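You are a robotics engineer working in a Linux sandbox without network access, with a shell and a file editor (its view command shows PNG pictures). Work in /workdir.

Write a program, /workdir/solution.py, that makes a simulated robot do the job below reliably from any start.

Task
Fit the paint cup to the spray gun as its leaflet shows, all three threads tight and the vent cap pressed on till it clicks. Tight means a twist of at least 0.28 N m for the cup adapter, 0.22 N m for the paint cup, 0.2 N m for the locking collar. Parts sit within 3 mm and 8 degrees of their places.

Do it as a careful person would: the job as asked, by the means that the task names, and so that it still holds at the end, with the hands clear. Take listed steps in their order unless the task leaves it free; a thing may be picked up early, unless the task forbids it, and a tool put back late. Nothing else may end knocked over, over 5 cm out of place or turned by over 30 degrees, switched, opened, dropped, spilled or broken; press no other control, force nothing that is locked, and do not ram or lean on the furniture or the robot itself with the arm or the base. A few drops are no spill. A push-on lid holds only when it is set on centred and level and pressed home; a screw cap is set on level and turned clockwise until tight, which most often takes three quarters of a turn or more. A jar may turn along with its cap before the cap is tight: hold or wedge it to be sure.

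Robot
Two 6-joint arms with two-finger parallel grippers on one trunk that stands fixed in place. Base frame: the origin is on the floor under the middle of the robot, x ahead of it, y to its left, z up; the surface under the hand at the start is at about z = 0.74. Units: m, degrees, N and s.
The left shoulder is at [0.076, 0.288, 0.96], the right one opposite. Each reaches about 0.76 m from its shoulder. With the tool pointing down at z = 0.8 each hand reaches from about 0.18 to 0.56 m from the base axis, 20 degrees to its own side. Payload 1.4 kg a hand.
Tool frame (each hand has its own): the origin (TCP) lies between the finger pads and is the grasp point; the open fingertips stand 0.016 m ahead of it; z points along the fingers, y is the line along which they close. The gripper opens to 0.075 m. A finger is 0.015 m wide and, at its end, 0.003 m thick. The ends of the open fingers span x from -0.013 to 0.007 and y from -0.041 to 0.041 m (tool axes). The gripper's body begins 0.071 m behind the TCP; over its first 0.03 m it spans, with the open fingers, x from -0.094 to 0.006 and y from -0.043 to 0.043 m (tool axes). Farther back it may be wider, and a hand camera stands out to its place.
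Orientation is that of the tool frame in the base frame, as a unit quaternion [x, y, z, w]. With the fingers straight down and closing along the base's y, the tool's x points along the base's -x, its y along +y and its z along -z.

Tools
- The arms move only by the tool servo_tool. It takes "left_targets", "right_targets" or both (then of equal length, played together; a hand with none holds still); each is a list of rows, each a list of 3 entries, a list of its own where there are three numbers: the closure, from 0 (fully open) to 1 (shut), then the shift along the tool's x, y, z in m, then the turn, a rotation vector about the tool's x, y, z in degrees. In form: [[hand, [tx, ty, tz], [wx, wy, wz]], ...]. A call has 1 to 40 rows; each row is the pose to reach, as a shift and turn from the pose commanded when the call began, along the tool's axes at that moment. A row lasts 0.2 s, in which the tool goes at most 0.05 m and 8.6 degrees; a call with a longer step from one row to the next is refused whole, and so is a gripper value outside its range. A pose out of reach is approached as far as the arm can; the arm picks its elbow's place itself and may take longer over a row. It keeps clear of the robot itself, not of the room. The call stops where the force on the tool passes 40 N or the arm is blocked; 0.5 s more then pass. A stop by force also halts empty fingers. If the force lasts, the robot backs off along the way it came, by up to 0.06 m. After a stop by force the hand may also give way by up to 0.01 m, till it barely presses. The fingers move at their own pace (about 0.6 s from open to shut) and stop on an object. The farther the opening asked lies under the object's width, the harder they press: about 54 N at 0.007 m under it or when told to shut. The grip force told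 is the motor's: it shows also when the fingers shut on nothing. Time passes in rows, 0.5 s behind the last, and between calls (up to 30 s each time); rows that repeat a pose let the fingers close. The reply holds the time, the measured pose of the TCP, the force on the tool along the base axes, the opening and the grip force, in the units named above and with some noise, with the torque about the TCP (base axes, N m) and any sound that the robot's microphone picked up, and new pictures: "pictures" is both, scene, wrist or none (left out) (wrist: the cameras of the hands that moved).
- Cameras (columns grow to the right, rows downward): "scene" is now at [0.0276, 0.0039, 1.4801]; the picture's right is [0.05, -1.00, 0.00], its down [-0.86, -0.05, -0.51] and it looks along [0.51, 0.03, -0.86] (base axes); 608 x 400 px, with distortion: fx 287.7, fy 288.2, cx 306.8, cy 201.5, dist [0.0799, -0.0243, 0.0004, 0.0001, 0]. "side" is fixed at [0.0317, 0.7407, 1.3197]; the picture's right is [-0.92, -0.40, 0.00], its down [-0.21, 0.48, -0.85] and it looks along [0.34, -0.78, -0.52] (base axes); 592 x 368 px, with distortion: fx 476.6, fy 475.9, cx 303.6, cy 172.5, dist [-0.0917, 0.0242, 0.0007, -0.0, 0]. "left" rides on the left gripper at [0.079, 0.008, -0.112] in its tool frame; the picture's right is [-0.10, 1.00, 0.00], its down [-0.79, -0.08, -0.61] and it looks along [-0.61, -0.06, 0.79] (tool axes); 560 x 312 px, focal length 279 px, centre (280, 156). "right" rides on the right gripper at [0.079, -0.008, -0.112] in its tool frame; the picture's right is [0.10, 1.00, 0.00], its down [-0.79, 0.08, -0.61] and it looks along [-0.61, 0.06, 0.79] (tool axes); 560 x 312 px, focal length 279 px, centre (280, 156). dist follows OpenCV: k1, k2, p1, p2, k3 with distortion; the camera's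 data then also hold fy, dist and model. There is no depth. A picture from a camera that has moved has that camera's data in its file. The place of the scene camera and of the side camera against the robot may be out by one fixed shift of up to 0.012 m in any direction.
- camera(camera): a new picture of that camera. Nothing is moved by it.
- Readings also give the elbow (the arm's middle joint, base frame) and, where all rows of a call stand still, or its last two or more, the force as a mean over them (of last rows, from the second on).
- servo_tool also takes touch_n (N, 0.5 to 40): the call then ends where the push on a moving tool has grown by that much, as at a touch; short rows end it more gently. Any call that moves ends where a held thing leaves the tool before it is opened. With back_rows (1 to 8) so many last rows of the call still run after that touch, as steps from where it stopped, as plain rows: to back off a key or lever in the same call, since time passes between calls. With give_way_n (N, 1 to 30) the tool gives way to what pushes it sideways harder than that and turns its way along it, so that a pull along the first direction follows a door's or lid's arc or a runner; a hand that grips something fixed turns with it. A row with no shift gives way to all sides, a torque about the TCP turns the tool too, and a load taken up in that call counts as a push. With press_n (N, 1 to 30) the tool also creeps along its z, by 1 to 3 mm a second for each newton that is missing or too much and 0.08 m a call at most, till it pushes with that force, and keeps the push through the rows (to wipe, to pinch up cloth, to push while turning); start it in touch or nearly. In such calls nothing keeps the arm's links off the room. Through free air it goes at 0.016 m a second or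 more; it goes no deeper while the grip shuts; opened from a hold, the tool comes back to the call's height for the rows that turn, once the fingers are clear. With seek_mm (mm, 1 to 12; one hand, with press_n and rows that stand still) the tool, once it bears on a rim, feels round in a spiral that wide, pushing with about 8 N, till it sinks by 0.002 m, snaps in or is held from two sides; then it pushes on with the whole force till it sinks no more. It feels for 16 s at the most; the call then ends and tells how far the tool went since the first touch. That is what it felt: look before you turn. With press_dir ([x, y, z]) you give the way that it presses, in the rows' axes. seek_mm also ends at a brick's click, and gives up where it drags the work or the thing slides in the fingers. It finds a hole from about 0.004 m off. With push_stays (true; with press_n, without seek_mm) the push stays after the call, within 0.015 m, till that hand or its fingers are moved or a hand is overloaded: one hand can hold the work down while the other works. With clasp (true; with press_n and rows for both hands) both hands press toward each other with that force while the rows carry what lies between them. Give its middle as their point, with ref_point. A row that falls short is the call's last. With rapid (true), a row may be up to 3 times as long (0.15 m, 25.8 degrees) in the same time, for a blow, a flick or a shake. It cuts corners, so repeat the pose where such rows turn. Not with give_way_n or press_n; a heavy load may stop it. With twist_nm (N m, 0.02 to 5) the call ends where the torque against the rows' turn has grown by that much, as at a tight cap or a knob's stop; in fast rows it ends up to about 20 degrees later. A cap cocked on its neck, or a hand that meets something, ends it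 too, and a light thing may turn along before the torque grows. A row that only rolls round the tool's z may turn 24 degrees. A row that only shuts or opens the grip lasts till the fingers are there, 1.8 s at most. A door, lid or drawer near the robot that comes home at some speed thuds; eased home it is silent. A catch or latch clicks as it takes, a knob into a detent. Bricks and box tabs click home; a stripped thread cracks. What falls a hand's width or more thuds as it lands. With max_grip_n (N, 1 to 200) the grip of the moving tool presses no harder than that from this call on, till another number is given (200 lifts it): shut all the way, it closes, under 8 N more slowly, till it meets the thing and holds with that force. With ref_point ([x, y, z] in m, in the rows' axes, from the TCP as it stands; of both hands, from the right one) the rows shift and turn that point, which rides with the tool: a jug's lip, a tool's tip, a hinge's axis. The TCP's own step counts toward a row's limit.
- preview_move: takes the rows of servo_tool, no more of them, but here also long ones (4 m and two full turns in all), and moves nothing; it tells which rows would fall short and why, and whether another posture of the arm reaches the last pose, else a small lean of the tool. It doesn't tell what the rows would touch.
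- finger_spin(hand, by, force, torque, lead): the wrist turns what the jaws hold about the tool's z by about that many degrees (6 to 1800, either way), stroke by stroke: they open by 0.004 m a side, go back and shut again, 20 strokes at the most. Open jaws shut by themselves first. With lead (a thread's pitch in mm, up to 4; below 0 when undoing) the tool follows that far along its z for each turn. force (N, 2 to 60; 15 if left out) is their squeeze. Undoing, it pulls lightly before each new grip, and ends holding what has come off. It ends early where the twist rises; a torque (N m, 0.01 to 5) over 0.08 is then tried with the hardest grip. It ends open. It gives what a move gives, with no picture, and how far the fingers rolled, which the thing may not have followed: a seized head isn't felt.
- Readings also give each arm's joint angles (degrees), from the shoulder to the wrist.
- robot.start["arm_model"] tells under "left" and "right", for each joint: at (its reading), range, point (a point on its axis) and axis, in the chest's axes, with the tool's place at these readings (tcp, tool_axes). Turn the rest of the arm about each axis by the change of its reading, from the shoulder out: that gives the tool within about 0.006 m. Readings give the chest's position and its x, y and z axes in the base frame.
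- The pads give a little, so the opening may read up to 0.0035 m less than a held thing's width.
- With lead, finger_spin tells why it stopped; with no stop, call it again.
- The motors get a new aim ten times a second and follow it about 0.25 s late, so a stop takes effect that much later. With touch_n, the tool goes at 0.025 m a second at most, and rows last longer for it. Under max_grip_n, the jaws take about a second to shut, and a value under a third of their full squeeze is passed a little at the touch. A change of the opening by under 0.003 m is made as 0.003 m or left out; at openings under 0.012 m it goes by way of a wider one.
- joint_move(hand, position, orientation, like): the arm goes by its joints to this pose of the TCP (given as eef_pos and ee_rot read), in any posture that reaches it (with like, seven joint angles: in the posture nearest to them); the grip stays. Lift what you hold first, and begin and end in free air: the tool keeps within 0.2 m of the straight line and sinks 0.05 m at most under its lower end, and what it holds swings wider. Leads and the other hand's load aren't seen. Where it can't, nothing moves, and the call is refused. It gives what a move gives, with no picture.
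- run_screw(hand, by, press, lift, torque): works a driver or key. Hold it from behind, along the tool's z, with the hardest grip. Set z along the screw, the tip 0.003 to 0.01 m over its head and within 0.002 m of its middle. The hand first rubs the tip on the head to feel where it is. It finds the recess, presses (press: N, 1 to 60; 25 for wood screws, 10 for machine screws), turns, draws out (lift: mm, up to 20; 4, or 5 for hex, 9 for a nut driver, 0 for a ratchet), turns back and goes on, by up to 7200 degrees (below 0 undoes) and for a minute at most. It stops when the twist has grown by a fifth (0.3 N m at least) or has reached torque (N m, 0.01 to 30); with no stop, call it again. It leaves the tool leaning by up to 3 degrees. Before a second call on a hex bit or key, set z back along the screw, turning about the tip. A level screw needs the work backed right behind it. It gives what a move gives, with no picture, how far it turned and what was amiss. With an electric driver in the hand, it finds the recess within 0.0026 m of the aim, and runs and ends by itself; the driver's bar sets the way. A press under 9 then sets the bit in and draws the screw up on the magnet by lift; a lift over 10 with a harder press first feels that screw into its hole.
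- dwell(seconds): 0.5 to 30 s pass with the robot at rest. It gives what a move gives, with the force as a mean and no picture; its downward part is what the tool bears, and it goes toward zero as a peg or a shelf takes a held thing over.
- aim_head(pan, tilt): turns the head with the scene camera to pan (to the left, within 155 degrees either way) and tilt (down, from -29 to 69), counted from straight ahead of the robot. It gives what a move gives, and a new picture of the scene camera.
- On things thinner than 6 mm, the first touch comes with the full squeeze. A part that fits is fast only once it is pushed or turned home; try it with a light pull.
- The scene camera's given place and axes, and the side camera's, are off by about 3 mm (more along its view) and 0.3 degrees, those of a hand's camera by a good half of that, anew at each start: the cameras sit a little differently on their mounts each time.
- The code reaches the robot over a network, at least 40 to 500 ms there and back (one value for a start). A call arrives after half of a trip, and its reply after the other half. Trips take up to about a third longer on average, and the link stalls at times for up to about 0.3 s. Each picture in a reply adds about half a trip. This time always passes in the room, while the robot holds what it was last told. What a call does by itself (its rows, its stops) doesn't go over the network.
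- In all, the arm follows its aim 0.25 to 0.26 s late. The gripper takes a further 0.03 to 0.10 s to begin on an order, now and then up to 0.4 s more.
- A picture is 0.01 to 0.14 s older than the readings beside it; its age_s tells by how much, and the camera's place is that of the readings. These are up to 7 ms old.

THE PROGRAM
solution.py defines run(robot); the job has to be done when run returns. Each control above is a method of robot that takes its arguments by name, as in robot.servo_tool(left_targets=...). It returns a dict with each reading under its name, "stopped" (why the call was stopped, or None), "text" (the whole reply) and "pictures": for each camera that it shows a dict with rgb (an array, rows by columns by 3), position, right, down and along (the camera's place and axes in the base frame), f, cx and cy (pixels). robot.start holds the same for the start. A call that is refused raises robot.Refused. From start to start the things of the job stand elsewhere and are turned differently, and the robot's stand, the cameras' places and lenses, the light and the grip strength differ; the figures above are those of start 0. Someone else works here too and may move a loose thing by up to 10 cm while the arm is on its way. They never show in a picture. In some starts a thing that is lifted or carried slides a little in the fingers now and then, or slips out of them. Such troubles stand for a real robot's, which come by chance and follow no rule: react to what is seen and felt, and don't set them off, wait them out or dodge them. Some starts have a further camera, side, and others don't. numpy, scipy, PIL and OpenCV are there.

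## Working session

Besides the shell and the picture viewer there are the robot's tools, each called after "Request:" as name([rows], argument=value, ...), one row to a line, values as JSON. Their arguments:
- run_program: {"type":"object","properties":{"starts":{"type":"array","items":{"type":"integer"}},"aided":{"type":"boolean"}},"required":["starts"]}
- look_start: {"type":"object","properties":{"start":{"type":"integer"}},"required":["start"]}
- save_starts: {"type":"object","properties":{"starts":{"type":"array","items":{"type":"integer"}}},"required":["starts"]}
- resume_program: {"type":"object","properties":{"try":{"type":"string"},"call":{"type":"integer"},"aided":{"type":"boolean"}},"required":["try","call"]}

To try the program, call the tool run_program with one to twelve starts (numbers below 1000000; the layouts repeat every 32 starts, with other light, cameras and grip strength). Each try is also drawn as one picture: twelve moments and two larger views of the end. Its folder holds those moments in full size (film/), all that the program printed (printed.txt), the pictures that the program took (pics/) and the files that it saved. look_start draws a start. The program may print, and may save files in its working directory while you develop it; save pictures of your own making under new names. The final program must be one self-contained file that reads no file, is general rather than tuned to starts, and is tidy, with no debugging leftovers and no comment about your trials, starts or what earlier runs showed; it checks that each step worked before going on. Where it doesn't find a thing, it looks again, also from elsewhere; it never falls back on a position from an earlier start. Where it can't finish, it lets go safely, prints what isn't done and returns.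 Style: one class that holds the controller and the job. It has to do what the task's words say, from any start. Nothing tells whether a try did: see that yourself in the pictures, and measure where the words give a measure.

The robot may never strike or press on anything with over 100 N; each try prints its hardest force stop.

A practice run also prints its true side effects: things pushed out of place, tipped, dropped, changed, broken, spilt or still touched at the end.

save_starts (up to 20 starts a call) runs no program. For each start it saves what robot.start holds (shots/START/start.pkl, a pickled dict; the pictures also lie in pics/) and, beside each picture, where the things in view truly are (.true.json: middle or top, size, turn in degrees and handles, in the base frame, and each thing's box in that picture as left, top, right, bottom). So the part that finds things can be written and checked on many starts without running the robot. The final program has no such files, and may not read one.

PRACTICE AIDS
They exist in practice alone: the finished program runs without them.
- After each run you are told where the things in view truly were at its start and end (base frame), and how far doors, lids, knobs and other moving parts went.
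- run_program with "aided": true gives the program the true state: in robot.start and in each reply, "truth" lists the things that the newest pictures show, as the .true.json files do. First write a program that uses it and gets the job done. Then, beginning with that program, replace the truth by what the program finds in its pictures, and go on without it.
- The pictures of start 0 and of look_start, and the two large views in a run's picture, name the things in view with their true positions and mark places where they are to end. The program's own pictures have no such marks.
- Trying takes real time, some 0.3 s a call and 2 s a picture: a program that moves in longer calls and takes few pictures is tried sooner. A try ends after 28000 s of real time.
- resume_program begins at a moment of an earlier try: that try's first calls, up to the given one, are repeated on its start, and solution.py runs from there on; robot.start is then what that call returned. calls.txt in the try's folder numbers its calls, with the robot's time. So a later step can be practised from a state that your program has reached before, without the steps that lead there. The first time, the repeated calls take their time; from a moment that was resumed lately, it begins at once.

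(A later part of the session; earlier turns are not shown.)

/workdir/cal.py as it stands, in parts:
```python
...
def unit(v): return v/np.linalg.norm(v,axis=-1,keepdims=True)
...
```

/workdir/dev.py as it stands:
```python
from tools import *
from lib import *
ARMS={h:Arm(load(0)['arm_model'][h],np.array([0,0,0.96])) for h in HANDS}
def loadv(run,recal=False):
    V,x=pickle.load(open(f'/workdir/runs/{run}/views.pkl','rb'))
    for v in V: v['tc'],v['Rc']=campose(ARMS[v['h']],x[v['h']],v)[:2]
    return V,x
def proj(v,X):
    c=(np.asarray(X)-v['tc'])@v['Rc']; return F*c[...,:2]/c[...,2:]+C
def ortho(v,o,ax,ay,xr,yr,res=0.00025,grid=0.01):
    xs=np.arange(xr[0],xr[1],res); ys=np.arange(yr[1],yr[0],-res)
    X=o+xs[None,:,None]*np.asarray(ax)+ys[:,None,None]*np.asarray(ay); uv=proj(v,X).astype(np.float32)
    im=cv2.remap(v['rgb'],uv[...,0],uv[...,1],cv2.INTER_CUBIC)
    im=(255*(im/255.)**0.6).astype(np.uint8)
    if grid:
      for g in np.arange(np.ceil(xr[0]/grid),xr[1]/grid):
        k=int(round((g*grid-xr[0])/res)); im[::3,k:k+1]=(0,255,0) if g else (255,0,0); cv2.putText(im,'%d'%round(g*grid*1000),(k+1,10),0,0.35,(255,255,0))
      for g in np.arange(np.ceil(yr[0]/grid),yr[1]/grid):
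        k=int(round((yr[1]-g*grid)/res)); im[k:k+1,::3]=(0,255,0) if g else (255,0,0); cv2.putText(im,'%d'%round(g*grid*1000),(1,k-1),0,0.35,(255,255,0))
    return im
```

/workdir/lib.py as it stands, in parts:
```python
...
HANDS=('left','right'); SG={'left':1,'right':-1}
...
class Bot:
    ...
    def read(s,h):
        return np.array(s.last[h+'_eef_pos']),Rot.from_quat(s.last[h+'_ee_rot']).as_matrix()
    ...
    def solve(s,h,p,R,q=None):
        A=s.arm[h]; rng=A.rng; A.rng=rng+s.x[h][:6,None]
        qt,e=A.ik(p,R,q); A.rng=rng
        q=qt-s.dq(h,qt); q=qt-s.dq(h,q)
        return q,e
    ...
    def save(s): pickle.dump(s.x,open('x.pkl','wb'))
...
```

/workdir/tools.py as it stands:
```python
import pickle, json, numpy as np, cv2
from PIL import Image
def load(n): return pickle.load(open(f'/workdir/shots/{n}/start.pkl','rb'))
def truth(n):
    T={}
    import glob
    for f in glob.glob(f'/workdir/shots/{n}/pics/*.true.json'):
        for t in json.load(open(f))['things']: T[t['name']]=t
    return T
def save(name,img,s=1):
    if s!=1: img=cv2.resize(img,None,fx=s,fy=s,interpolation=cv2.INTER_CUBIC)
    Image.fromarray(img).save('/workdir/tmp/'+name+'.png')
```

Request:
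run_program(starts=[20,15,12,11,27,4], aided=true)

```text
start 20: the program ran to its end; ended at 244 s after 111 calls; force stops 0; side effects: none; picture: runs/008_start20/film.png
truly, at the start (base frame, m): sealing ring middle [0.478, 0.179, 0.753], turned 137.0 degrees; plug filter middle [0.382, 0.103, 0.761], turned -169.0 degrees; cup liner middle [0.284, 0.286, 0.768], turned 5.0 degrees; paint strainer middle [0.449, -0.366, 0.757], turned -122.0 degrees; cup lid middle [0.302, -0.136, 0.763], turned -132.0 degrees; cup adapter middle [0.337, 0.023, 0.762], turned 10.0 degrees; paint cup middle [0.528, -0.022, 0.78], turned -154.0 degrees; locking collar middle [0.549, -0.262, 0.767], turned -142.0 degrees; vent cap middle [0.424, -0.281, 0.756], turned 147.0 degrees; spray gun middle [0.447, -0.064, 0.817], turned -90.0 degrees; gun parts board middle [0.427, -0.047, 0.791], turned -90.0 degrees; spray gun leaflet middle [0.719, -0.085, 0.873], turned -86.0 degrees
truly, at the end (base frame, m): sealing ring middle [0.469, 0.187, 0.753], turned 106.0 degrees; plug filter middle [0.381, 0.119, 0.755], turned -179.0 degrees; cup liner middle [0.284, 0.286, 0.768], turned 5.0 degrees; paint strainer middle [0.449, -0.366, 0.757], turned -122.0 degrees; cup lid middle [0.302, -0.136, 0.763], turned -132.0 degrees; cup adapter middle [0.337, 0.023, 0.762], turned 10.0 degrees; paint cup middle [0.528, -0.022, 0.78], turned -154.0 degrees; locking collar middle [0.549, -0.262, 0.767], turned -142.0 degrees; vent cap middle [0.419, -0.274, 0.756], turned 149.0 degrees; spray gun middle [0.447, -0.064, 0.817], turned -90.0 degrees; gun parts board middle [0.427, -0.047, 0.791], turned -90.0 degrees
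matches 4438 inl 1454 cross 765
  off [ 0.5  0.2  0.1  1.3 -0.5  1. ] cam [-0.  0.  0.] [-0.6 -0.4 -0.7]
  off [-0.9  0.5  0.3  2.5 -0.7 -2.6] cam [ 0.1 -0.1 -0.1] [-2.   0.6  2.2]
sealing ring t 53.6 p [478.6 178.9 774.3] lag [ 2.7 -0.4  4.4] rlag [-0.4 -0.5  0.1] F [0.3, 0.4, 0.6] T [0.02, -0.02, -0.02] w 0.075 0.1 []
s1 t 54.4 p [475.3 180.9 769. ] lag [2.  1.  3.3] rlag [-0.4 -0.4  0.2] F [1.3, 0.1, 0.2] T [-0.02, 0.0, -0.03] w 0.075 0.0 []
grip t 60.2 p [474.  180.6 766.7] lag [0.7 0.7 1. ] rlag [ 0.1 -0.3  0. ] F [0.1, 0.1, 0.3] T [-0.03, -0.01, 0.01] w 0.0001 0.0 []
{'name': 'sealing ring', 'centre': [0.469, 0.187, 0.753], 'size': [0.022, 0.021, 0.008], 'yaw': 106.0, 'tilt': 0, 'foot_top_z': [0.749, 0.757]} [476.7 179.6 814.9]
SHORT ['right hand out of reach, approached as far as the arm can: row 4 (row 4: the arm would meet the other arm; short by 0.005 m and 8.0 degrees)']
plug filter t 106.1 p [382.8 103.9 783.5] lag [2.8 0.2 2.6] rlag [-0.5 -0.3  0.2] F [-1.6, 1.6, 0.3] T [-0.01, 0.0, 0.01] w 0.0745 0.1 []
s1 t 106.9 p [380.8 103.1 782.2] lag [ 3.5 -0.6  3.7] rlag [-0.3 -0.5  0.2] F [-0.3, -0.3, 1.3] T [-0.05, 0.03, -0.01] w 0.0745 0.1 []
grip t 112.7 p [378.2 104.3 779.9] lag [0.9 0.6 1.3] rlag [-0.  -0.1 -0. ] F [-0.3, -1.0, -0.4] T [-0.01, 0.0, -0.01] w 0.0 0.1 []
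{'name': 'plug filter', 'centre': [0.381, 0.119, 0.755], 'size': [0.012, 0.012, 0.024], 'yaw': -179.0, 'tilt': 90, 'foot_top_z': [0.748, 0.762]} [378.8 104.9 828. ]
SHORT ['right hand out of reach, approached as far as the arm can: row 3 (row 3: the arm would meet the other arm; short by 0.004 m and 3.0 degrees)']
vent cap t 157.6 p [ 434.9 -269.2  775.6] lag [12.8 12.4  5.4] rlag [ 1.5 -1.7  0.4] F [0.5, 0.4, 0.9] T [-0.03, 0.0, -0.03] w 0.075 0.1 []
s1 t 158.3 p [ 417.5 -278.   767.3] lag [ 8.6 15.   0.6] rlag [ 1.6 -0.8  0.3] F [-2.2, 0.5, -0.1] T [0.01, 0.0, -0.01] w 0.075 0.1 []
grip t 164.1 p [ 418.5 -279.6  768.5] lag [ 9.6 13.3  1.8] rlag [ 1.4 -0.8  0.3] F [0.1, -1.2, -0.1] T [0.01, 0.01, -0.02] w 0.0008 0.0 []
{'name': 'vent cap', 'centre': [0.419, -0.274, 0.756], 'size': [0.02, 0.02, 0.014], 'yaw': 149.0, 'tilt': 0, 'foot_top_z': [0.749, 0.763]} [ 429.1 -270.4  818.4]
SHORT ['left hand out of reach, approached as far as the arm can: row 4 (row 4: the arm would meet the other arm; short by 0.002 m and 3.0 degrees)']

start 15: the program ran to its end; ended at 236 s after 111 calls; force stops 0; side effects: none; picture: runs/008_start15/film.png
truly, at the start (base frame, m): sealing ring middle [0.579, 0.019, 0.753], turned 113.0 degrees; plug filter middle [0.334, 0.321, 0.752], turned 28.0 degrees; cup liner middle [0.402, 0.379, 0.771], turned 18.0 degrees; paint strainer middle [0.602, -0.166, 0.757], turned -115.0 degrees; cup lid middle [0.417, 0.058, 0.763], turned 164.0 degrees; cup adapter middle [0.427, 0.251, 0.762], turned -80.0 degrees; paint cup middle [0.565, 0.197, 0.78], turned 164.0 degrees; locking collar middle [0.368, -0.221, 0.767], turned 88.0 degrees; vent cap middle [0.579, 0.134, 0.756], turned -5.0 degrees; spray gun middle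 [0.497, 0.086, 0.817], turned -90.0 degrees; gun parts board middle [0.477, 0.103, 0.791], turned -90.0 degrees
truly, at the end (base frame, m): sealing ring middle [0.579, 0.019, 0.753], turned 113.0 degrees; plug filter middle [0.334, 0.321, 0.752], turned 28.0 degrees; cup liner middle [0.405, 0.384, 0.771], turned 18.0 degrees; paint strainer middle [0.602, -0.166, 0.757], turned -115.0 degrees; cup lid middle [0.417, 0.058, 0.763], turned 164.0 degrees; cup adapter middle [0.428, 0.25, 0.762], turned -80.0 degrees; paint cup middle [0.565, 0.197, 0.78], turned 164.0 degrees; locking collar middle [0.377, -0.216, 0.767], turned 68.0 degrees; vent cap middle [0.579, 0.134, 0.756], turned -5.0 degrees; spray gun middle [0.497, 0.086, 0.817], turned -90.0 degrees; gun parts board middle [0.477, 0.103, 0.791], turned -90.0 degrees
matches 3876 inl 1425 cross 697
  off [ 0.8 -0.2  0.3 -2.1  0.8 -1.7] cam [-0.1 -0.  -0. ] [ 1.6  0.3 -1. ]
  off [-0.8 -0.1  0.5 -1.1  0.3  3.8] cam [-0.2  0.   0. ] [ 0.7  0.5 -1. ]
cup adapter t 52.6 p [425.5 250.7 786.2] lag [ 0.5 -0.5  3.2] rlag [-0.2 -0.3 -0.1] F [0.6, -0.8, 0.7] T [-0.01, -0.02, 0.02] w 0.0749 0.1 []
s1 t 53.4 p [424.3 251.2 783.3] lag [-0.  -0.4  3.4] rlag [-0.2 -0.4 -0.2] F [0.9, -0.5, 0.4] T [-0.02, 0.01, 0.03] w 0.0749 0.0 []
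grip t 58.6 p [423.7 251.7 780.8] lag [-0.7  0.1  1. ] rlag [-0.1  0.1 -0. ] F [-0.1, -0.2, -0.3] T [0.04, 0.0, 0.01] w 0.0178 13.8 []
{'name': 'cup adapter', 'centre': [0.427, 0.253, 0.811], 'size': [0.027, 0.027, 0.026], 'yaw': -80.0, 'tilt': 0, 'foot_top_z': [0.797, 0.824]} [423.7 252.7 830.1]
SHORT ['right hand out of reach, approached as far as the arm can: row 5 (row 5: the arm would meet the other arm; short by 0.012 m and 9.0 degrees)']
cup liner t 102.7 p [401.5 378.  803.8] lag [ 1.5 -0.6  1.7] rlag [ 0.2 -0.3 -0.1] F [-1.3, 0.2, 0.9] T [-0.05, 0.04, -0.03] w 0.0746 0.0 []
s1 t 103.8 p [399.1 377.2 800.8] lag [ 0.7 -2.   0.6] rlag [ 0.2 -0.2 -0.1] F [-2.0, -0.1, 1.4] T [-0.02, 0.01, -0.03] w 0.0746 0.0 []
grip t 106.7 p [397.9 377.6 800.1] lag [-0.6 -1.7 -0.1] rlag [ 0.   0.1 -0. ] F [-0.7, 0.6, -0.4] T [0.0, -0.03, 0.0] w 0.0498 8.4 []
{'name': 'cup liner', 'centre': [0.404, 0.381, 0.822], 'size': [0.052, 0.051, 0.045], 'yaw': 17.0, 'tilt': 0, 'foot_top_z': [0.799, 0.845]} [400.7 377.  851. ]
SHORT ['right hand out of reach, approached as far as the arm can: row 4 (row 4: the arm would meet the other arm; short by 0.005 m and 7.0 degrees)']
locking collar t 151.1 p [ 372.1 -193.6  797.4] lag [ 5.7 27.9  3.4] rlag [ 3.  -2.5 -3.5] F [-1.4, -0.6, 3.5] T [-0.11, -0.03, -0.01] w 0.0749 0.1 []
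s1 t 151.9 p [ 377.9 -214.   795.9] lag [18.1 35.4  5.3] rlag [ 4.2 -5.4 -3.5] F [-0.2, 0.2, 0.8] T [0.04, 0.1, -0.03] w 0.0749 0.1 []
grip t 157.3 p [ 363.4 -219.7  786.2] lag [ 3.6 29.5 -4.4] rlag [ 2.9 -2.1 -3.5] F [0.3, 0.4, -0.6] T [0.0, 0.01, -0.03] w 0.0135 8.6 []
{'name': 'locking collar', 'centre': [0.374, -0.217, 0.82], 'size': [0.058, 0.057, 0.037], 'yaw': 71.0, 'tilt': 4, 'foot_top_z': [0.799, 0.841]} [ 367.9 -197.4  839. ]
SHORT ['left hand out of reach, approached as far as the arm can: row 4 (row 4: the arm would meet the other arm; short by 0.005 m and 6.0 degrees)']

start 12: the program ran to its end; ended at 350 s after 137 calls; force stops 0; side effects: none; picture: runs/008_start12/film.png
truly, at the start (base frame, m): sealing ring middle [0.398, -0.038, 0.753], turned 30.0 degrees; plug filter middle [0.511, 0.296, 0.761], turned 100.0 degrees; cup liner middle [0.635, 0.024, 0.771], turned 131.0 degrees; paint strainer middle [0.475, -0.295, 0.757], turned -65.0 degrees; cup lid middle [0.406, -0.183, 0.763], turned 178.0 degrees; cup adapter middle [0.673, 0.245, 0.757], turned 58.0 degrees; paint cup middle [0.504, 0.375, 0.78], turned 140.0 degrees; locking collar middle [0.435, 0.079, 0.767], turned 87.0 degrees; vent cap middle [0.538, -0.215, 0.756], turned 111.0 degrees; gun parts board middle [0.527, 0.053, 0.791], turned -90.0 degrees; spray gun middle [0.547, 0.036, 0.817], turned -90.0 degrees
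truly, at the end (base frame, m): sealing ring middle [0.398, -0.038, 0.753], turned 30.0 degrees; plug filter middle [0.508, 0.297, 0.761], turned 101.0 degrees; cup liner middle [0.635, 0.024, 0.771], turned 131.0 degrees; paint strainer middle [0.459, -0.289, 0.757], turned -70.0 degrees; cup lid middle [0.406, -0.183, 0.763], turned 178.0 degrees; cup adapter middle [0.673, 0.245, 0.757], turned 58.0 degrees; paint cup middle [0.495, 0.064, 0.776], turned -131.0 degrees; locking collar middle [0.433, 0.08, 0.767], turned 88.0 degrees; vent cap middle [0.538, -0.215, 0.756], turned 111.0 degrees; spray gun middle [0.547, 0.036, 0.817], turned -90.0 degrees; gun parts board middle [0.527, 0.053, 0.791], turned -90.0 degrees
 'yaw': 101.0, 'tilt': 0, 'foot_top_z': [0.749, 0.773]} [508.  295.  827.9]
SHORT ['right hand out of reach, approached as far as the arm can: row 4 (row 4: the arm would meet the other arm; short by 0.004 m and 7.0 degrees)']
paint cup t 129.2 p [500.3 379.3 823.5] lag [1.3 1.7 4.7] rlag [ 0.1 -0.5  0.1] F [-1.2, 0.3, -0.5] T [0.01, 0.05, 0.0] w 0.0751 0.1 []
s1 t 130.3 p [498.5 378.  817.3] lag [1.  1.9 2.8] rlag [ 0.1 -0.3  0.2] F [-0.8, 0.5, -0.4] T [0.03, -0.01, -0.02] w 0.0751 0.2 []
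grip t 133.8 p [498.  377.1 814.9] lag [0.6 1.  0.3] rlag [ 0.  -0.1  0.1] F [0.7, 0.1, 0.2] T [0.0, 0.02, -0.01] w 0.0477 7.9 []
{'name': 'paint cup', 'centre': [0.497, 0.381, 0.831], 'size': [0.052, 0.052, 0.062], 'yaw': 145.0, 'tilt': 1, 'foot_top_z': [0.799, 0.862]} [497.7 378.5 865.2]
SHORT ['right hand out of reach, approached as far as the arm can: row 3 (row 3: the arm would meet the other arm; short by 0.004 m and 3.0 degrees)']
STOPPED stopped in row 4 (left hand): the held thing left the tool; the commanded pose is now the measured one
paint strainer t 187.3 p [ 474.9 -295.1  778.6] lag [ 2.  -0.1  4.8] rlag [ 0.2 -0.3  0.1] F [-2.7, 0.2, 0.2] T [0.01, 0.07, -0.03] w 0.0751 0.0 []
s1 t 188.4 p [ 473.4 -294.3  773.8] lag [2.4 0.7 4.5] rlag [ 0.  -0.5  0.2] F [0.6, -1.3, 0.2] T [-0.01, 0.02, 0.0] w 0.0751 0.0 []
grip t 194.7 p [ 471.3 -295.   771.4] lag [ 0.3 -0.1  1.9] rlag [ 0.1 -0.1  0. ] F [0.8, -0.1, 0.3] T [0.01, 0.03, 0.01] w 0.0 40.1 []
{'name': 'paint strainer', 'centre': [0.459, -0.289, 0.757], 'size': [0.052, 0.051, 0.017], 'yaw': -70.0, 'tilt': 0, 'foot_top_z': [0.749, 0.766]} [ 472.7 -294.1  822.4]
SHORT ['left hand out of reach, approached as far as the arm can: row 4 (row 4: the arm would meet the other arm; short by 0.003 m and 5.0 degrees)']
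cup lid t 250.6 p [ 406.1 -182.7  789.6] lag [2.2 0.9 3.8] rlag [ 0.1 -0.3  0.3] F [0.5, 0.3, -0.2] T [0.01, 0.02, 0.02] w 0.0751 0.0 []
s1 t 251.8 p [ 403.7 -183.2  786.3] lag [1.8 1.1 4. ] rlag [ 0.2 -0.6  0.5] F [0.4, 0.8, -0.5] T [0.02, 0.0, -0.02] w 0.0751 0.0 []
grip t 257.9 p [ 402.2 -184.   783.1] lag [0.4 0.3 0.7] rlag [ 0.1 -0.2  0.2] F [0.1, 0.1, -0.4] T [-0.03, -0.01, -0.03] w 0.0 40.2 []
{'name': 'cup lid', 'centre': [0.406, -0.183, 0.763], 'size': [0.052, 0.052, 0.029], 'yaw': 178.0, 'tilt': 0, 'foot_top_z': [0.749, 0.778]} [ 402.3 -185.   833.5]
SHORT ['left hand out of reach, approached as far as the arm can: row 3 (row 3: the arm would meet the other arm; short by 0.007 m and 5.0 degrees)']

start 11: the program ran to its end; ended at 268 s after 111 calls; force stops 0; side effects: none; picture: runs/008_start11/film.png
truly, at the start (base frame, m): sealing ring middle [0.495, 0.217, 0.753], turned 8.0 degrees; plug filter middle [0.43, 0.34, 0.761], turned 108.0 degrees; cup liner middle [0.62, -0.015, 0.768], turned 138.0 degrees; paint strainer middle [0.44, 0.052, 0.757], turned -176.0 degrees; cup lid middle [0.62, -0.32, 0.759], turned -66.0 degrees; cup adapter middle [0.445, 0.272, 0.762], turned -43.0 degrees; paint cup middle [0.453, -0.157, 0.78], turned -133.0 degrees; locking collar middle [0.348, 0.062, 0.767], turned -10.0 degrees; vent cap middle [0.454, -0.293, 0.756], turned 87.0 degrees; spray gun middle [0.497, -0.014, 0.817], turned -90.0 degrees; gun parts board middle [0.477, 0.003, 0.791], turned -90.0 degrees
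truly, at the end (base frame, m): sealing ring middle [0.457, 0.219, 0.753], turned -159.0 degrees; plug filter middle [0.43, 0.34, 0.761], turned 108.0 degrees; cup liner middle [0.62, -0.015, 0.768], turned 138.0 degrees; paint strainer middle [0.44, 0.052, 0.757], turned -176.0 degrees; cup lid middle [0.62, -0.32, 0.759], turned -66.0 degrees; cup adapter middle [0.445, 0.272, 0.762], turned -43.0 degrees; paint cup middle [0.42, -0.089, 0.775], turned -111.0 degrees; locking collar middle [0.348, 0.062, 0.767], turned -10.0 degrees; vent cap middle [0.424, -0.034, 0.756], turned 48.0 degrees; spray gun middle [0.497, -0.014, 0.817], turned -90.0 degrees
.8, 0.4] T [-0.02, 0.0, 0.03] w 0.075 0.0 []
s1 t 62.2 p [493.  216.6 768.9] lag [ 2.2 -0.8  2.9] rlag [-0.1 -0.4  0. ] F [-2.6, 0.1, -0.2] T [0.0, -0.03, -0.01] w 0.075 0.1 []
STOPPED stopped in row 1 (left hand): the held thing left the tool; the commanded pose is now the measured one
grip t 67.1 p [491.1 217.  765.2] lag [0. 0. 0.] rlag [0. 0. 0.] F [-2.4, 0.6, -0.8] T [0.01, -0.01, 0.01] w 0.0026 0.1 ['stopped in row 1 (left hand): the held thing left the tool; the commanded pose is now the measured one']
{'name': 'sealing ring', 'centre': [0.457, 0.219, 0.753], 'size': [0.022, 0.021, 0.008], 'yaw': -159.0, 'tilt': 0, 'foot_top_z': [0.749, 0.757]} [492.6 218.4 816.8]
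SHORT ['right hand out of reach, approached as far as the arm can: row 4 (row 4: the arm would meet the other arm; short by 0.002 m and 3.0 degrees)']
paint cup t 119.2 p [ 462.  -142.   827.8] lag [10.7 15.8  9.5] rlag [ 2.  -1.7  0.3] F [-0.5, -0.5, 0.5] T [0.01, 0.02, 0.03] w 0.075 0.1 []
s1 t 120.2 p [ 448.4 -154.9  814.5] lag [ 8.4 18.2  4.2] rlag [ 2.2 -1.2  0.4] F [2.2, 1.1, 0.7] T [0.02, -0.01, -0.03] w 0.075 0.1 []
grip t 123.5 p [ 448.8 -156.3  814.7] lag [ 8.8 16.8  4.4] rlag [ 2.  -1.3  0.3] F [-0.2, -0.3, 0.5] T [0.01, 0.03, 0.0] w 0.0502 12.8 []
{'name': 'paint cup', 'centre': [0.463, -0.146, 0.836], 'size': [0.052, 0.052, 0.062], 'yaw': -134.0, 'tilt': 2, 'foot_top_z': [0.803, 0.868]} [ 457.6 -146.   870.4]
STOPPED stopped in row 5 (right hand): the held thing left the tool; the commanded pose is now the measured one
SHORT ['left hand out of reach, approached as far as the arm can: row 4 (row 4: the arm would meet the other arm; short by 0.002 m and 3.0 degrees)']
vent cap t 176.8 p [ 454.8 -292.7  775.2] lag [2.8 0.3 4.4] rlag [ 0.1 -0.5 -0.1] F [0.3, 0.0, -0.2] T [-0.02, 0.03, 0.01] w 0.075 0.1 []
s1 t 177.8 p [ 451.  -292.8  770.3] lag [2.  0.5 3.5] rlag [ 0.1 -0.5 -0.1] F [-0.8, -0.3, -0.7] T [0.03, 0.02, 0.03] w 0.075 0.0 []
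grip t 183.2 p [ 449.5 -293.2  768.6] lag [0.5 0.1 1.7] rlag [ 0.1 -0.3  0.2] F [0.6, 0.0, 1.1] T [0.0, 0.02, 0.0] w 0.0176 13.3 []
{'name': 'vent cap', 'centre': [0.453, -0.291, 0.806], 'size': [0.02, 0.02, 0.014], 'yaw': 90.0, 'tilt': 0, 'foot_top_z': [0.799, 0.813]} [ 450.4 -293.8  818.8]
SHORT ['left hand out of reach, approached as far as the arm can: row 4 (row 4: the arm would meet the other arm; short by 0.006 m and 9.0 degrees)']
STOPPED stopped in row 5 (right hand): the held thing left the tool; the commanded pose is now the measured one

start 27: the program ran to its end; ended at 322 s after 137 calls; force stops 0; side effects: none; picture: runs/008_start27/film.png
truly, at the start (base frame, m): sealing ring middle [0.362, 0.168, 0.753], turned -127.0 degrees; plug filter middle [0.34, 0.261, 0.761], turned -6.0 degrees; cup liner middle [0.556, 0.208, 0.771], turned -80.0 degrees; paint strainer middle [0.285, -0.053, 0.754], turned -149.0 degrees; cup lid middle [0.365, 0.1, 0.763], turned -131.0 degrees; cup adapter middle [0.406, 0.384, 0.762], turned 49.0 degrees; paint cup middle [0.6, -0.003, 0.766], turned 72.0 degrees; locking collar middle [0.326, -0.246, 0.767], turned -48.0 degrees; vent cap middle [0.355, -0.127, 0.756], turned 66.0 degrees; spray gun middle [0.447, 0.086, 0.817], turned -90.0 degrees; gun parts board middle [0.427, 0.103, 0.791], turned -90.0 degrees
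truly, at the end (base frame, m): sealing ring middle [0.362, 0.168, 0.753], turned -127.0 degrees; plug filter middle [0.341, 0.264, 0.761], turned -6.0 degrees; cup liner middle [0.556, 0.208, 0.771], turned -80.0 degrees; paint strainer middle [0.285, -0.053, 0.754], turned -149.0 degrees; cup lid middle [0.365, 0.1, 0.763], turned -131.0 degrees; cup adapter middle [0.406, 0.388, 0.762], turned 47.0 degrees; paint cup middle [0.6, -0.003, 0.766], turned 72.0 degrees; locking collar middle [0.341, -0.235, 0.767], turned -49.0 degrees; vent cap middle [0.368, -0.117, 0.756], turned 66.0 degrees; spray gun middle [0.447, 0.086, 0.817], turned -90.0 degrees; gun parts board middle [0.427, 0.103, 0.791], turned -90.0 degrees
14.6 []
{'name': 'cup adapter', 'centre': [0.404, 0.386, 0.81], 'size': [0.027, 0.027, 0.026], 'yaw': 46.0, 'tilt': 1, 'foot_top_z': [0.797, 0.823]} [402.3 383.3 828.9]
SHORT ['right hand out of reach, approached as far as the arm can: row 4 (row 4: the arm would meet the other arm; short by 0.002 m and 3.0 degrees)']
plug filter t 117.3 p [338.8 261.5 782.7] lag [0.9 0.3 1.7] rlag [-0.1 -0.1  0.2] F [0.4, -0.4, -0.1] T [-0.03, 0.0, -0.02] w 0.0749 0.0 []
s1 t 118.3 p [338.8 261.1 781.2] lag [1.8 0.1 1.9] rlag [-0.3 -0.4  0.1] F [1.6, -0.2, -0.4] T [0.0, 0.06, 0.02] w 0.0749 0.0 []
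grip t 124.1 p [337.6 261.4 779.8] lag [0.6 0.4 0.5] rlag [ 0.1 -0.1  0. ] F [1.4, 0.3, 0.8] T [-0.01, 0.04, -0.04] w 0.0115 12.9 []
{'name': 'plug filter', 'centre': [0.337, 0.265, 0.811], 'size': [0.012, 0.012, 0.024], 'yaw': -6.0, 'tilt': 0, 'foot_top_z': [0.799, 0.823]} [335.1 261.7 829.4]
SHORT ['right hand out of reach, approached as far as the arm can: row 4 (row 4: the arm would meet the other arm; short by 0.004 m and 7.0 degrees)']
locking collar t 173.6 p [ 335.3 -236.7  796.7] lag [11.3  9.9  3.3] rlag [ 1.1 -1.4  0.1] F [-0.2, -1.5, -0.2] T [0.03, 0.02, 0.0] w 0.0749 0.0 []
s1 t 174.6 p [ 321.  -244.7  790.6] lag [ 8.4 11.2 -0.8] rlag [ 1.2 -1.1 -0.1] F [1.4, 0.4, 0.4] T [0.04, 0.04, -0.01] w 0.0749 0.0 []
grip t 177.4 p [ 321.4 -245.7  791.2] lag [ 8.8 10.2 -0.2] rlag [ 1.  -1.2 -0. ] F [0.2, 0.5, 0.0] T [0.0, -0.01, -0.02] w 0.0566 14.3 []
{'name': 'locking collar', 'centre': [0.335, -0.236, 0.816], 'size': [0.058, 0.057, 0.037], 'yaw': -48.0, 'tilt': 1, 'foot_top_z': [0.797, 0.836]} [ 330.9 -237.6  840.4]
SHORT ['left hand out of reach, approached as far as the arm can: row 5 (row 5: the arm would meet the other arm; short by 0.011 m and 10.0 degrees)']
vent cap t 227.7 p [ 364.2 -117.6  777.4] lag [11.1 10.3  7.1] rlag [ 1.2 -1.6 -0. ] F [0.3, -0.4, -0.4] T [0.03, 0.0, 0.02] w 0.0749 0.1 []
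s1 t 228.9 p [ 352.6 -127.2  768.8] lag [10.7 10.7  4.2] rlag [ 1.1 -1.5 -0. ] F [1.7, 1.2, -0.8] T [0.0, 0.04, -0.03] w 0.0749 0.1 []
grip t 234.2 p [ 351.5 -128.1  767.6] lag [9.6 9.7 2.9] rlag [ 0.8 -1.5  0.1] F [-0.1, -0.3, 0.5] T [0.01, 0.0, 0.05] w 0.0179 14.4 []
{'name': 'vent cap', 'centre': [0.366, -0.122, 0.811], 'size': [0.02, 0.02, 0.014], 'yaw': 65.0, 'tilt': 1, 'foot_top_z': [0.804, 0.819]} [ 362.  -120.7  823.8]
SHORT ['left hand out of reach, approached as far as the arm can: row 4 (row 4: the arm would meet the other arm; short by 0.006 m and 10.0 degrees)']

start 4: the program ran to its end; ended at 290 s after 111 calls; force stops 0; side effects: none; picture: runs/008_start4/film.png
truly, at the start (base frame, m): sealing ring middle [0.463, 0.169, 0.753], turned -56.0 degrees; plug filter middle [0.289, 0.086, 0.761], turned 178.0 degrees; cup liner middle [0.337, 0.351, 0.771], turned 131.0 degrees; paint strainer middle [0.499, -0.193, 0.757], turned -7.0 degrees; cup lid middle [0.33, -0.093, 0.763], turned 57.0 degrees; cup adapter middle [0.395, 0.147, 0.762], turned 95.0 degrees; paint cup middle [0.251, 0.025, 0.78], turned -136.0 degrees; locking collar middle [0.496, -0.101, 0.767], turned -81.0 degrees; vent cap middle [0.46, -0.274, 0.756], turned 125.0 degrees; spray gun middle [0.397, 0.036, 0.817], turned -90.0 degrees; gun parts board middle [0.377, 0.053, 0.791], turned -90.0 degrees; spray gun leaflet middle [0.661, 0.047, 0.873], turned -91.0 degrees
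truly, at the end (base frame, m): sealing ring middle [0.463, 0.169, 0.753], turned -56.0 degrees; plug filter middle [0.289, 0.086, 0.761], turned 178.0 degrees; cup liner middle [0.34, 0.358, 0.771], turned 127.0 degrees; paint strainer middle [0.515, -0.192, 0.755], turned -51.0 degrees; cup lid middle [0.33, -0.093, 0.763], turned 57.0 degrees; cup adapter middle [0.395, 0.147, 0.762], turned 95.0 degrees; paint cup middle [0.251, 0.025, 0.78], turned -136.0 degrees; locking collar middle [0.5, -0.107, 0.767], turned -96.0 degrees; vent cap middle [0.422, -0.308, 0.747], turned 121.0 degrees; spray gun middle [0.397, 0.036, 0.817], turned -90.0 degrees; gun parts board middle [0.377, 0.053, 0.791], turned -90.0 degrees
matches 2938 inl 1059 cross 560
  off [ 2.8 -1.2 -0.6 -6.7 -0.5  3.9] cam [0.2 0.1 0. ] [-1.4  0.1  3. ]
  off [-3.3 -0.6 -0.5  0.4 -0.6 -0.9] cam [ 0.  -0.1 -0.1] [-0.8  0.   1. ]
cup liner t 65.0 p [334.4 350.4 803.5] lag [-0.5 -0.3  1.5] rlag [ 0.3 -0.1  0.2] F [-0.6, -0.5, 0.5] T [-0.01, 0.05, 0.01] w 0.0751 0.2 []
s1 t 66.1 p [333.5 350.8 801. ] lag [-2.  -0.4  0.8] rlag [ 0.1  0.1 -0.2] F [0.0, 0.2, 0.8] T [-0.04, 0.02, -0.02] w 0.0751 0.1 []
grip t 72.2 p [335.1 350.4 801.2] lag [-0.4 -0.6  0.9] rlag [-0.   0.  -0.1] F [0.2, 0.3, 0.4] T [-0.01, -0.02, 0.05] w 0.0 0.0 []
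{'name': 'cup liner', 'centre': [0.34, 0.358, 0.771], 'size': [0.052, 0.051, 0.045], 'yaw': 127.0, 'tilt': 0, 'foot_top_z': [0.749, 0.794]} [333.3 349.8 849.5]
SHORT ['right hand out of reach, approached as far as the arm can: row 5 (row 5: the arm would meet the other arm; short by 0.012 m and 9.0 degrees)']
paint strainer t 127.3 p [ 514.8 -165.4  785.5] lag [16.5 29.2 11.8] rlag [ 3.6 -2.5  0.6] F [-0.6, 0.4, 0.9] T [-0.02, -0.02, -0.01] w 0.0751 0.1 []
s1 t 128.7 p [ 512.3 -180.7  779.4] lag [32.6 41.6 17.2] rlag [ 5.6 -5.9  0.8] F [1.1, 1.9, 4.7] T [0.16, -0.05, -0.09] w 0.0751 0.0 []
grip t 134.6 p [ 511.5 -189.7  780.4] lag [32.3 32.5 18.1] rlag [ 3.9 -6.   0.4] F [0.5, -0.2, 3.6] T [0.03, -0.05, -0.02] w 0.0146 11.9 []
{'name': 'paint strainer', 'centre': [0.5, -0.189, 0.757], 'size': [0.052, 0.051, 0.017], 'yaw': -40.0, 'tilt': 0, 'foot_top_z': [0.749, 0.766]} [ 509.8 -170.4  825.1]
SHORT ['left hand out of reach, approached as far as the arm can: row 4 (row 4: the arm would meet the other arm; short by 0.007 m and 7.0 degrees)']
vent cap t 190.2 p [ 475.6 -246.2  777.2] lag [16.3 29.   6.4] rlag [ 3.3 -2.2  0.5] F [-0.7, 0.5, 2.2] T [0.05, -0.01, 0.06] w 0.0745 0.1 []
s1 t 191.6 p [ 459.9 -269.6  766.9] lag [19.4 32.6  2.1] rlag [ 4.1 -2.9  0.6] F [-0.3, 0.3, 1.1] T [0.02, 0.01, -0.01] w 0.0745 0.1 []
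grip t 197.7 p [ 458.2 -273.2  766.1] lag [17.9 28.8  1.3] rlag [ 3.1 -2.6  0.5] F [-0.1, -0.3, 1.0] T [0.02, -0.02, -0.01] w 0.0 0.0 []
{'name': 'vent cap', 'centre': [0.422, -0.308, 0.747], 'size': [0.02, 0.02, 0.014], 'yaw': 121.0, 'tilt': 0, 'foot_top_z': [0.74, 0.754]} [ 471.5 -250.8  817.2]
SHORT ['left hand out of reach, approached as far as the arm can: row 4 (row 4: the arm would meet the other arm; short by 0.01 m and 10.0 degrees)']
```

```bash
cd /workdir; ls runs
```

```text
003_start0
004_start4
006_start31
006_start33
006_start4
007_start31
008_start11
008_start12
008_start15
008_start20
008_start27
008_start4
```

```bash
cd /workdir; python3 -c "
from dev import *
ims=[]
for run,name in (('008_start20','sealing ring'),('008_start11','sealing ring'),('008_start12','paint strainer'),('008_start4','cup liner')):
    V,x=loadv(run)
    W=[v for v in V if v['tag']==name][:4]
    row=[]
    for v in W:
        im=v['rgb'].copy(); p,R=v['pose']; w=v['w'][v['h']]
        for s in(-1,1):
            P=[p+R@[a,s*w/2,b] for a,b in((0.006,-0.03),(0.006,0.016),(-0.008,0.016),(-0.04,-0.02))]
            for u in proj(v,np.array(P)): cv2.circle(im,tuple(np.int32(u.round())),1,(0,255,0),-1)
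        cv2.circle(im,tuple(np.int32(proj(v,v['T'][name]['centre']).round())),1,(255,0,255),-1)
        row.append(im[::-1,::-1][110:,140:420])
    row+= [row[0]*0]*(4-len(row))
    ims.append(np.hstack(row))
save('m',np.vstack(ims),1.6)
"
```

```text
(no output)
```

View /workdir/tmp/m.png

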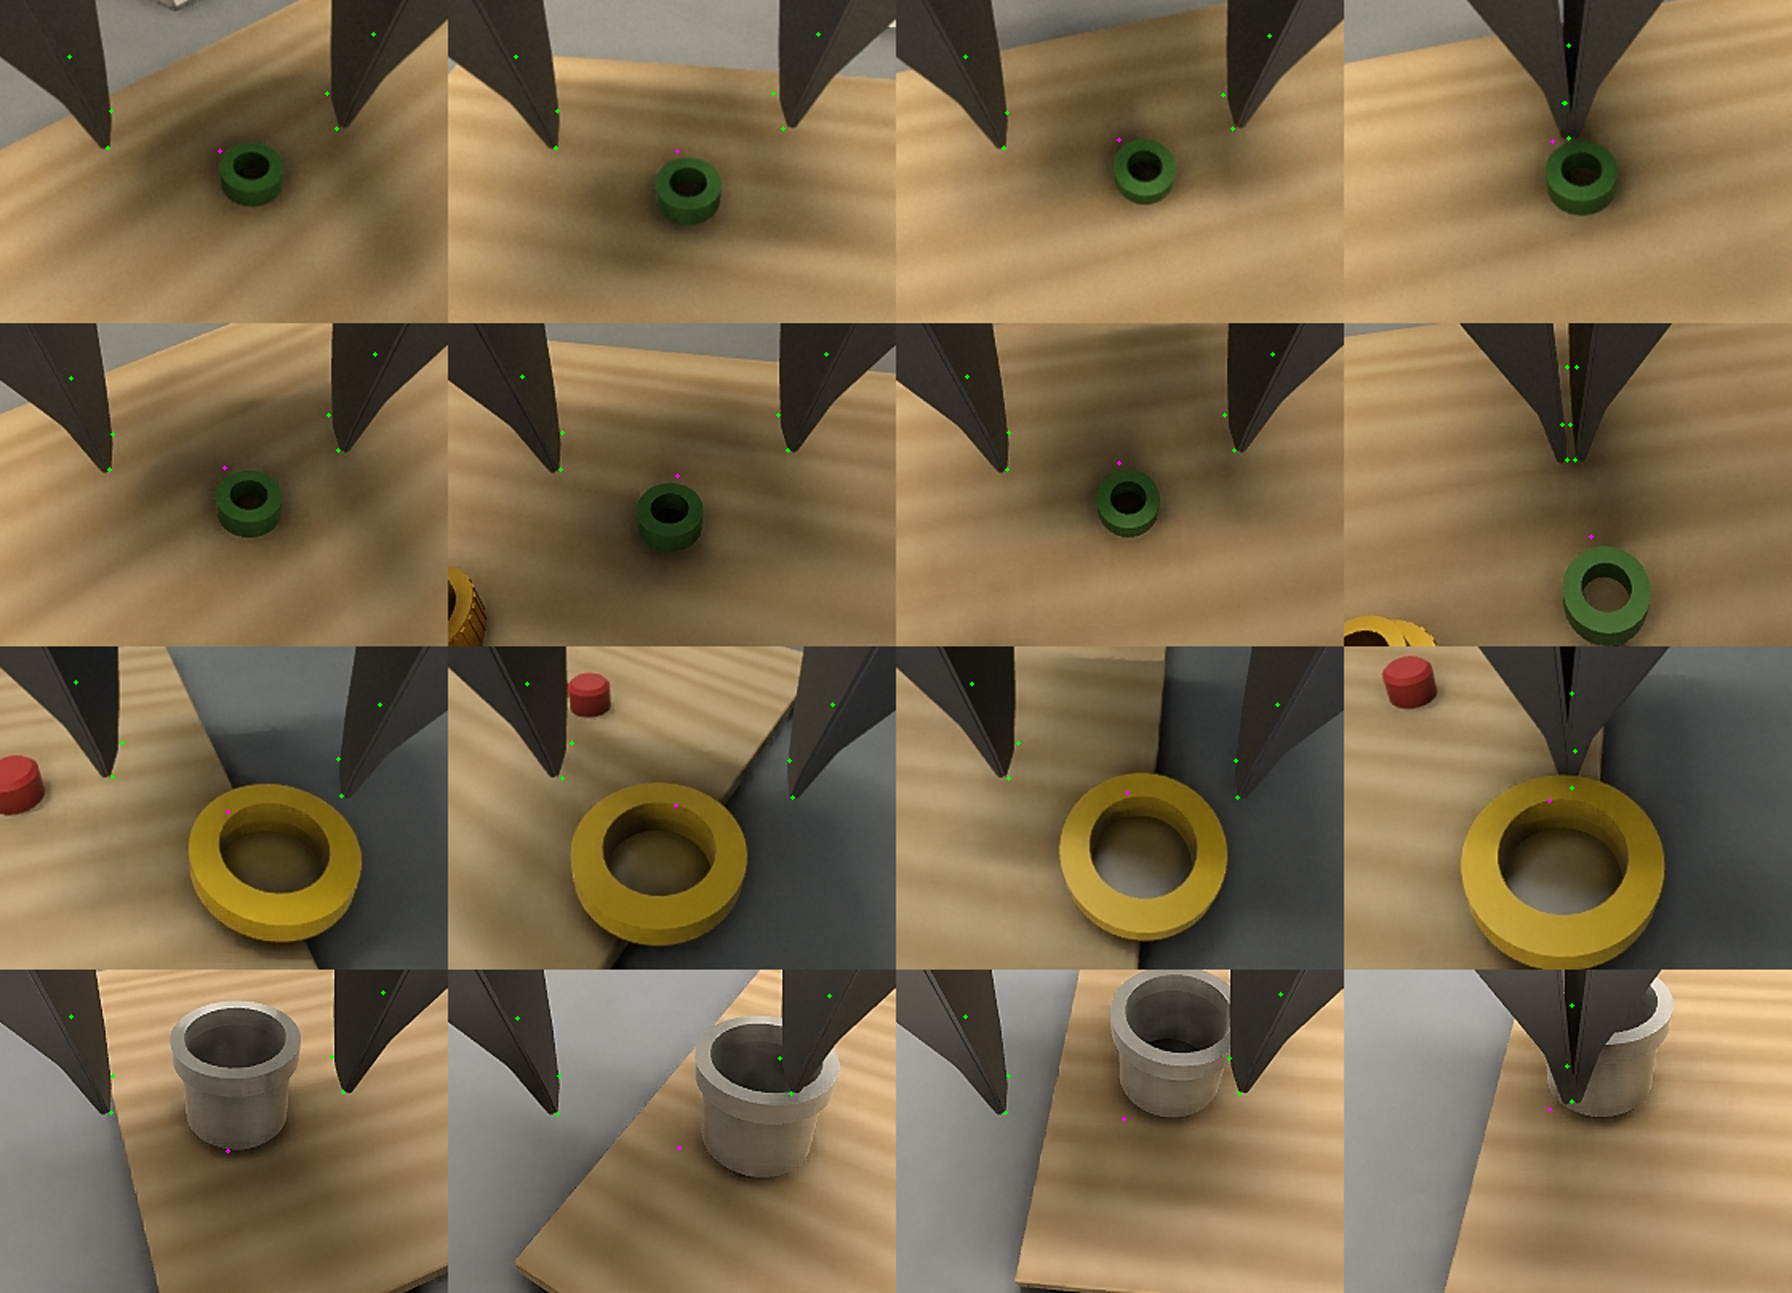

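```bash
cd /workdir; cat > t1.py <<'E'
from dev import *
def blobs(rgb,name):
    hsv=cv2.cvtColor(rgb,cv2.COLOR_RGB2HSV).astype(int); H,S,Vv=hsv.transpose(2,0,1)
    m={'sealing ring':(H>35)&(H<80)&(S>90),'cup lid':(H>100)&(H<125)&(S>100),'vent cap':((H<6)|(H>172))&(S>140),'paint strainer':(H>19)&(H<30)&(S>175)}[name]&(Vv>30)
    n,l,st,c=cv2.connectedComponentsWithStats(m.astype(np.uint8))
    return [(st[i,:2]+(st[i,2:4]-1)/2,st[i,4]) for i in range(1,n) if st[i,4]>25]
for run,n in (('006_start4',4),('006_start31',31),('006_start33',33%32)):
    V=pickle.load(open(f'tmp/cal_{run}.pkl','rb')); T=truth(n)
    for name in ('sealing ring','cup lid','vent cap','paint strainer'):
      for h in HANDS:
        X=np.array(T[name]['centre']); X0=X.copy()
        for thr in (0.05,0.03,0.015,0.008,0.005,0.003):
            A=np.zeros((3,3));B=np.zeros(3);k=0
            for v in V:
                if v['h']!=h: continue
                v.setdefault(name,blobs(v['rgb'],name))
                best=None
                for u,a in v[name]:
                    d=unit(v['Rc']@np.r_[(u-C)/F,1]); e=np.linalg.norm(np.cross(X-v['tc'],d))
                    if e<thr and (best is None or a>best[0]): best=(a,d)
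                if best: P=np.eye(3)-np.outer(best[1],best[1]); A+=P;B+=P@v['tc'];k+=1
            if k>3: X=np.linalg.solve(A,B)
        print(run,name,h,k,X0*1000,(X-X0)*1000)
E
python3 t1.py
```

```text
006_start4 sealing ring left 24 [463. 169. 753.] [ 19.3 -24.5   0.8]
006_start4 sealing ring right 16 [463. 169. 753.] [ 20.8 -21.8  -0.4]
006_start4 cup lid left 9 [330. -93. 763.] [  6.5 -14.5  -1.5]
006_start4 cup lid right 24 [330. -93. 763.] [  7.9 -15.7  -5.7]
006_start4 vent cap left 14 [ 460. -274.  756.] [ -1.4 -21.7   1.2]
006_start4 vent cap right 19 [ 460. -274.  756.] [ -0.6 -21.8  -1.1]
006_start4 paint strainer left 19 [ 499. -193.  757.] [  1.1 -24.2   3.3]
006_start4 paint strainer right 24 [ 499. -193.  757.] [  3.1 -23.8   1. ]
006_start31 sealing ring left 17 [404. -59. 753.] [-10.7   0.2  -4. ]
006_start31 sealing ring right 33 [404. -59. 753.] [-10.8   0.2  -3.7]
006_start31 cup lid left 10 [ 342. -264.  763.] [-12.4   6.7  -3.4]
006_start31 cup lid right 12 [ 342. -264.  763.] [-11.2  -2.4 -12.1]
006_start31 vent cap left 15 [478. -22. 756.] [-10.3  -0.2  -5.1]
006_start31 vent cap right 28 [478. -22. 756.] [-10.   -0.9  -5.6]
006_start31 paint strainer left 14 [278. -24. 757.] [-11.6   1.6   0.4]
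006_start31 paint strainer right 16 [278. -24. 757.] [-11.3  -0.4  -0.2]
006_start33 sealing ring left 0 [263. 432. 753.] [0. 0. 0.]
006_start33 sealing ring right 6 [263. 432. 753.] [ 1.1  1.6 -2.9]
006_start33 cup lid left 23 [456.  -5. 763.] [ -1.1  -2.8 -13.3]
006_start33 cup lid right 29 [456.  -5. 763.] [ -1.   -2.5 -11.9]
006_start33 vent cap left 18 [ 225. -101.  756.] [ 0.1 -1.7 -2.4]
006_start33 vent cap right 12 [ 225. -101.  756.] [ 0.3 -0.2  0.7]
006_start33 paint strainer left 9 [199.  45. 757.] [ 0.3 -2.7  4.1]
006_start33 paint strainer right 13 [199.  45. 757.] [-1.   1.7  1.1]
```

```bash
cd /workdir; cat > t2.py <<'E'
from dev import *
from scipy.optimize import least_squares
exec(open('t1.py').read().split('for run')[0])
np.set_printoptions(precision=2)
for run,n in (('006_start4',4),('006_start31',31),('006_start33',33%32)):
    V,Xs=pickle.load(open(f'tmp/ba_{run}.pkl','rb')); T=truth(n); V=[v for v in V if v['n']>40]
    P0=[];P1=[]
    for name in ('sealing ring','cup lid','vent cap','paint strainer'):
        X=np.array(T[name]['centre']); X0=X.copy()
        for thr in (0.03,0.02,0.01,0.005,0.003):
            A=np.zeros((3,3));B=np.zeros(3);k=0
            for v in V:
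                v.setdefault(name,blobs(v['rgb'],name)); best=None
                for u,a in v[name]:
                    d=unit(v['Rb']@np.r_[(u-C)/F,1]); e=np.linalg.norm(np.cross(X-v['tb'],d))
                    if e<thr and (best is None or a>best[0]): best=(a,d)
                if best: P=np.eye(3)-np.outer(best[1],best[1]); A+=P;B+=P@v['tb'];k+=1
            if k>3: X=np.linalg.solve(A,B)
        print(name,k,(X-X0)*1000)
        if k>8: P0.append(X0);P1.append(X)
    for h in HANDS:
        W=[v for v in V if v['h']==h]; E=[]
        for v in W:
            D=v['Rb']@v['R'].T; pt=v['tb']+D@(v['p']-v['t']); E.append(np.r_[(pt-v['p'])*1000,np.degrees(v['q'])])
        E=np.array(E); print(h,'tcp err mean',E[:,:3].mean(0),'std',E[:,:3].std(0))
        if run=='006_start4' and h=='left': print(E[np.argsort(E[:,3])])
E
python3 t2.py
```

```text
sealing ring 30 [ 1.25  6.77 -2.46]
cup lid 26 [-7.85  7.53 -8.02]
vent cap 29 [-12.37   3.16 -11.38]
paint strainer 38 [-9.84  1.82 -9.14]
left tcp err mean [ 2.81 -8.09  9.13] std [9.75 9.76 5.39]
[[ 14.49   7.65   8.01  -5.1   23.9   81.6   66.5   67.   -60.  ]
 [  9.41  10.98  16.88  -2.7  -13.3  137.1   41.1   60.2  -63.4 ]
 [ 15.43   2.07  10.56   2.6   17.    84.2   60.8   79.4  -16.4 ]
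 [ 14.59   4.09   7.55   4.    12.2   94.3   66.6   82.7  -41.5 ]
 [ 12.78   4.42  10.39   5.2    6.7  114.7   44.9   87.1    0.6 ]
 [ 13.53   3.    17.     7.8  -11.6  123.8   44.9   88.9   -6.6 ]
 [ 12.44   7.16  21.56   9.2  -34.8  140.3   51.6   77.6  -20.3 ]
 [ 11.26  -4.5    4.13  12.8   29.6   66.3   72.3   81.3  -25.2 ]
 [ 12.36  -5.65   5.66  15.1   23.5   72.5   71.3   89.    10.7 ]
 [ 12.5   -0.78   4.6   17.9    4.4  102.5   76.1   88.9   25.2 ]
 [  6.45 -12.69   7.88  26.9   27.9   65.4   65.6   94.3   10.6 ]
 [  6.88  -3.07  17.52  27.6  -20.1  136.2   44.9   95.9   20.6 ]
 [  2.98 -11.14   4.23  31.2   19.5   90.5   63.5   97.6   30.7 ]
 [  0.48 -15.79   5.91  31.5   40.9   48.7   65.6   99.8   15.8 ]
 [  5.05 -13.03  11.49  33.3    7.9   95.    58.6  107.3   33.5 ]
 [ -0.28 -16.04   4.25  38.    28.9   66.5   72.7   96.2   17.9 ]
 [ -0.87 -11.12  21.45  40.   -13.1  118.7   40.5   92.    -7.  ]
 [ -1.91 -16.49   4.15  40.4   34.6   56.4   77.    92.8   27.6 ]
 [ -3.97 -12.7    3.43  45.1   14.5   93.7   75.2   86.3   57.1 ]
 [ -6.84 -18.74   2.04  47.    35.8   62.2   73.9  105.9   49.  ]
 [ -4.01 -15.12   9.31  47.8   10.6  101.4   58.7  113.2   56.2 ]
 [ -6.85 -15.72   8.46  50.3   11.2   94.7   64.2   95.3    7.5 ]
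 [ -8.29 -18.07   8.98  52.7   21.    83.1   68.3  105.2   82.1 ]
 [-14.7  -19.67   6.72  61.1   29.2   74.2   72.8  117.4   90.8 ]
 [-12.96 -19.72   5.62  62.7   24.    75.2   80.8  119.2   91.  ]
 [-16.89 -19.64   9.56  70.6   15.5   84.    76.3  122.1   88.3 ]]
right tcp err mean [-0.08  4.21 -3.3 ] std [3.63 3.24 4.97]
sealing ring 48 [-4.63  0.06  8.77]
cup lid 18 [-2.14  1.66  2.64]
vent cap 40 [-5.9  -0.95  8.26]
paint strainer 27 [-2.97 -1.98  8.02]
left tcp err mean [-3.68 -0.77 -1.84] std [2.33 3.92 1.28]
right tcp err mean [-3.22  0.75  0.52] std [2.13 6.05 3.4 ]
sealing ring 5 [ 3.33 -5.24  5.71]
cup lid 40 [ 1.67  1.14 -7.58]
vent cap 14 [0.12 3.7  0.72]
paint strainer 13 [-0.01  2.95  4.89]
left tcp err mean [ 1.61 -3.07  2.3 ] std [2.12 1.98 1.97]
right tcp err mean [-0.37  2.58  0.14] std [0.98 1.8  1.11]
```

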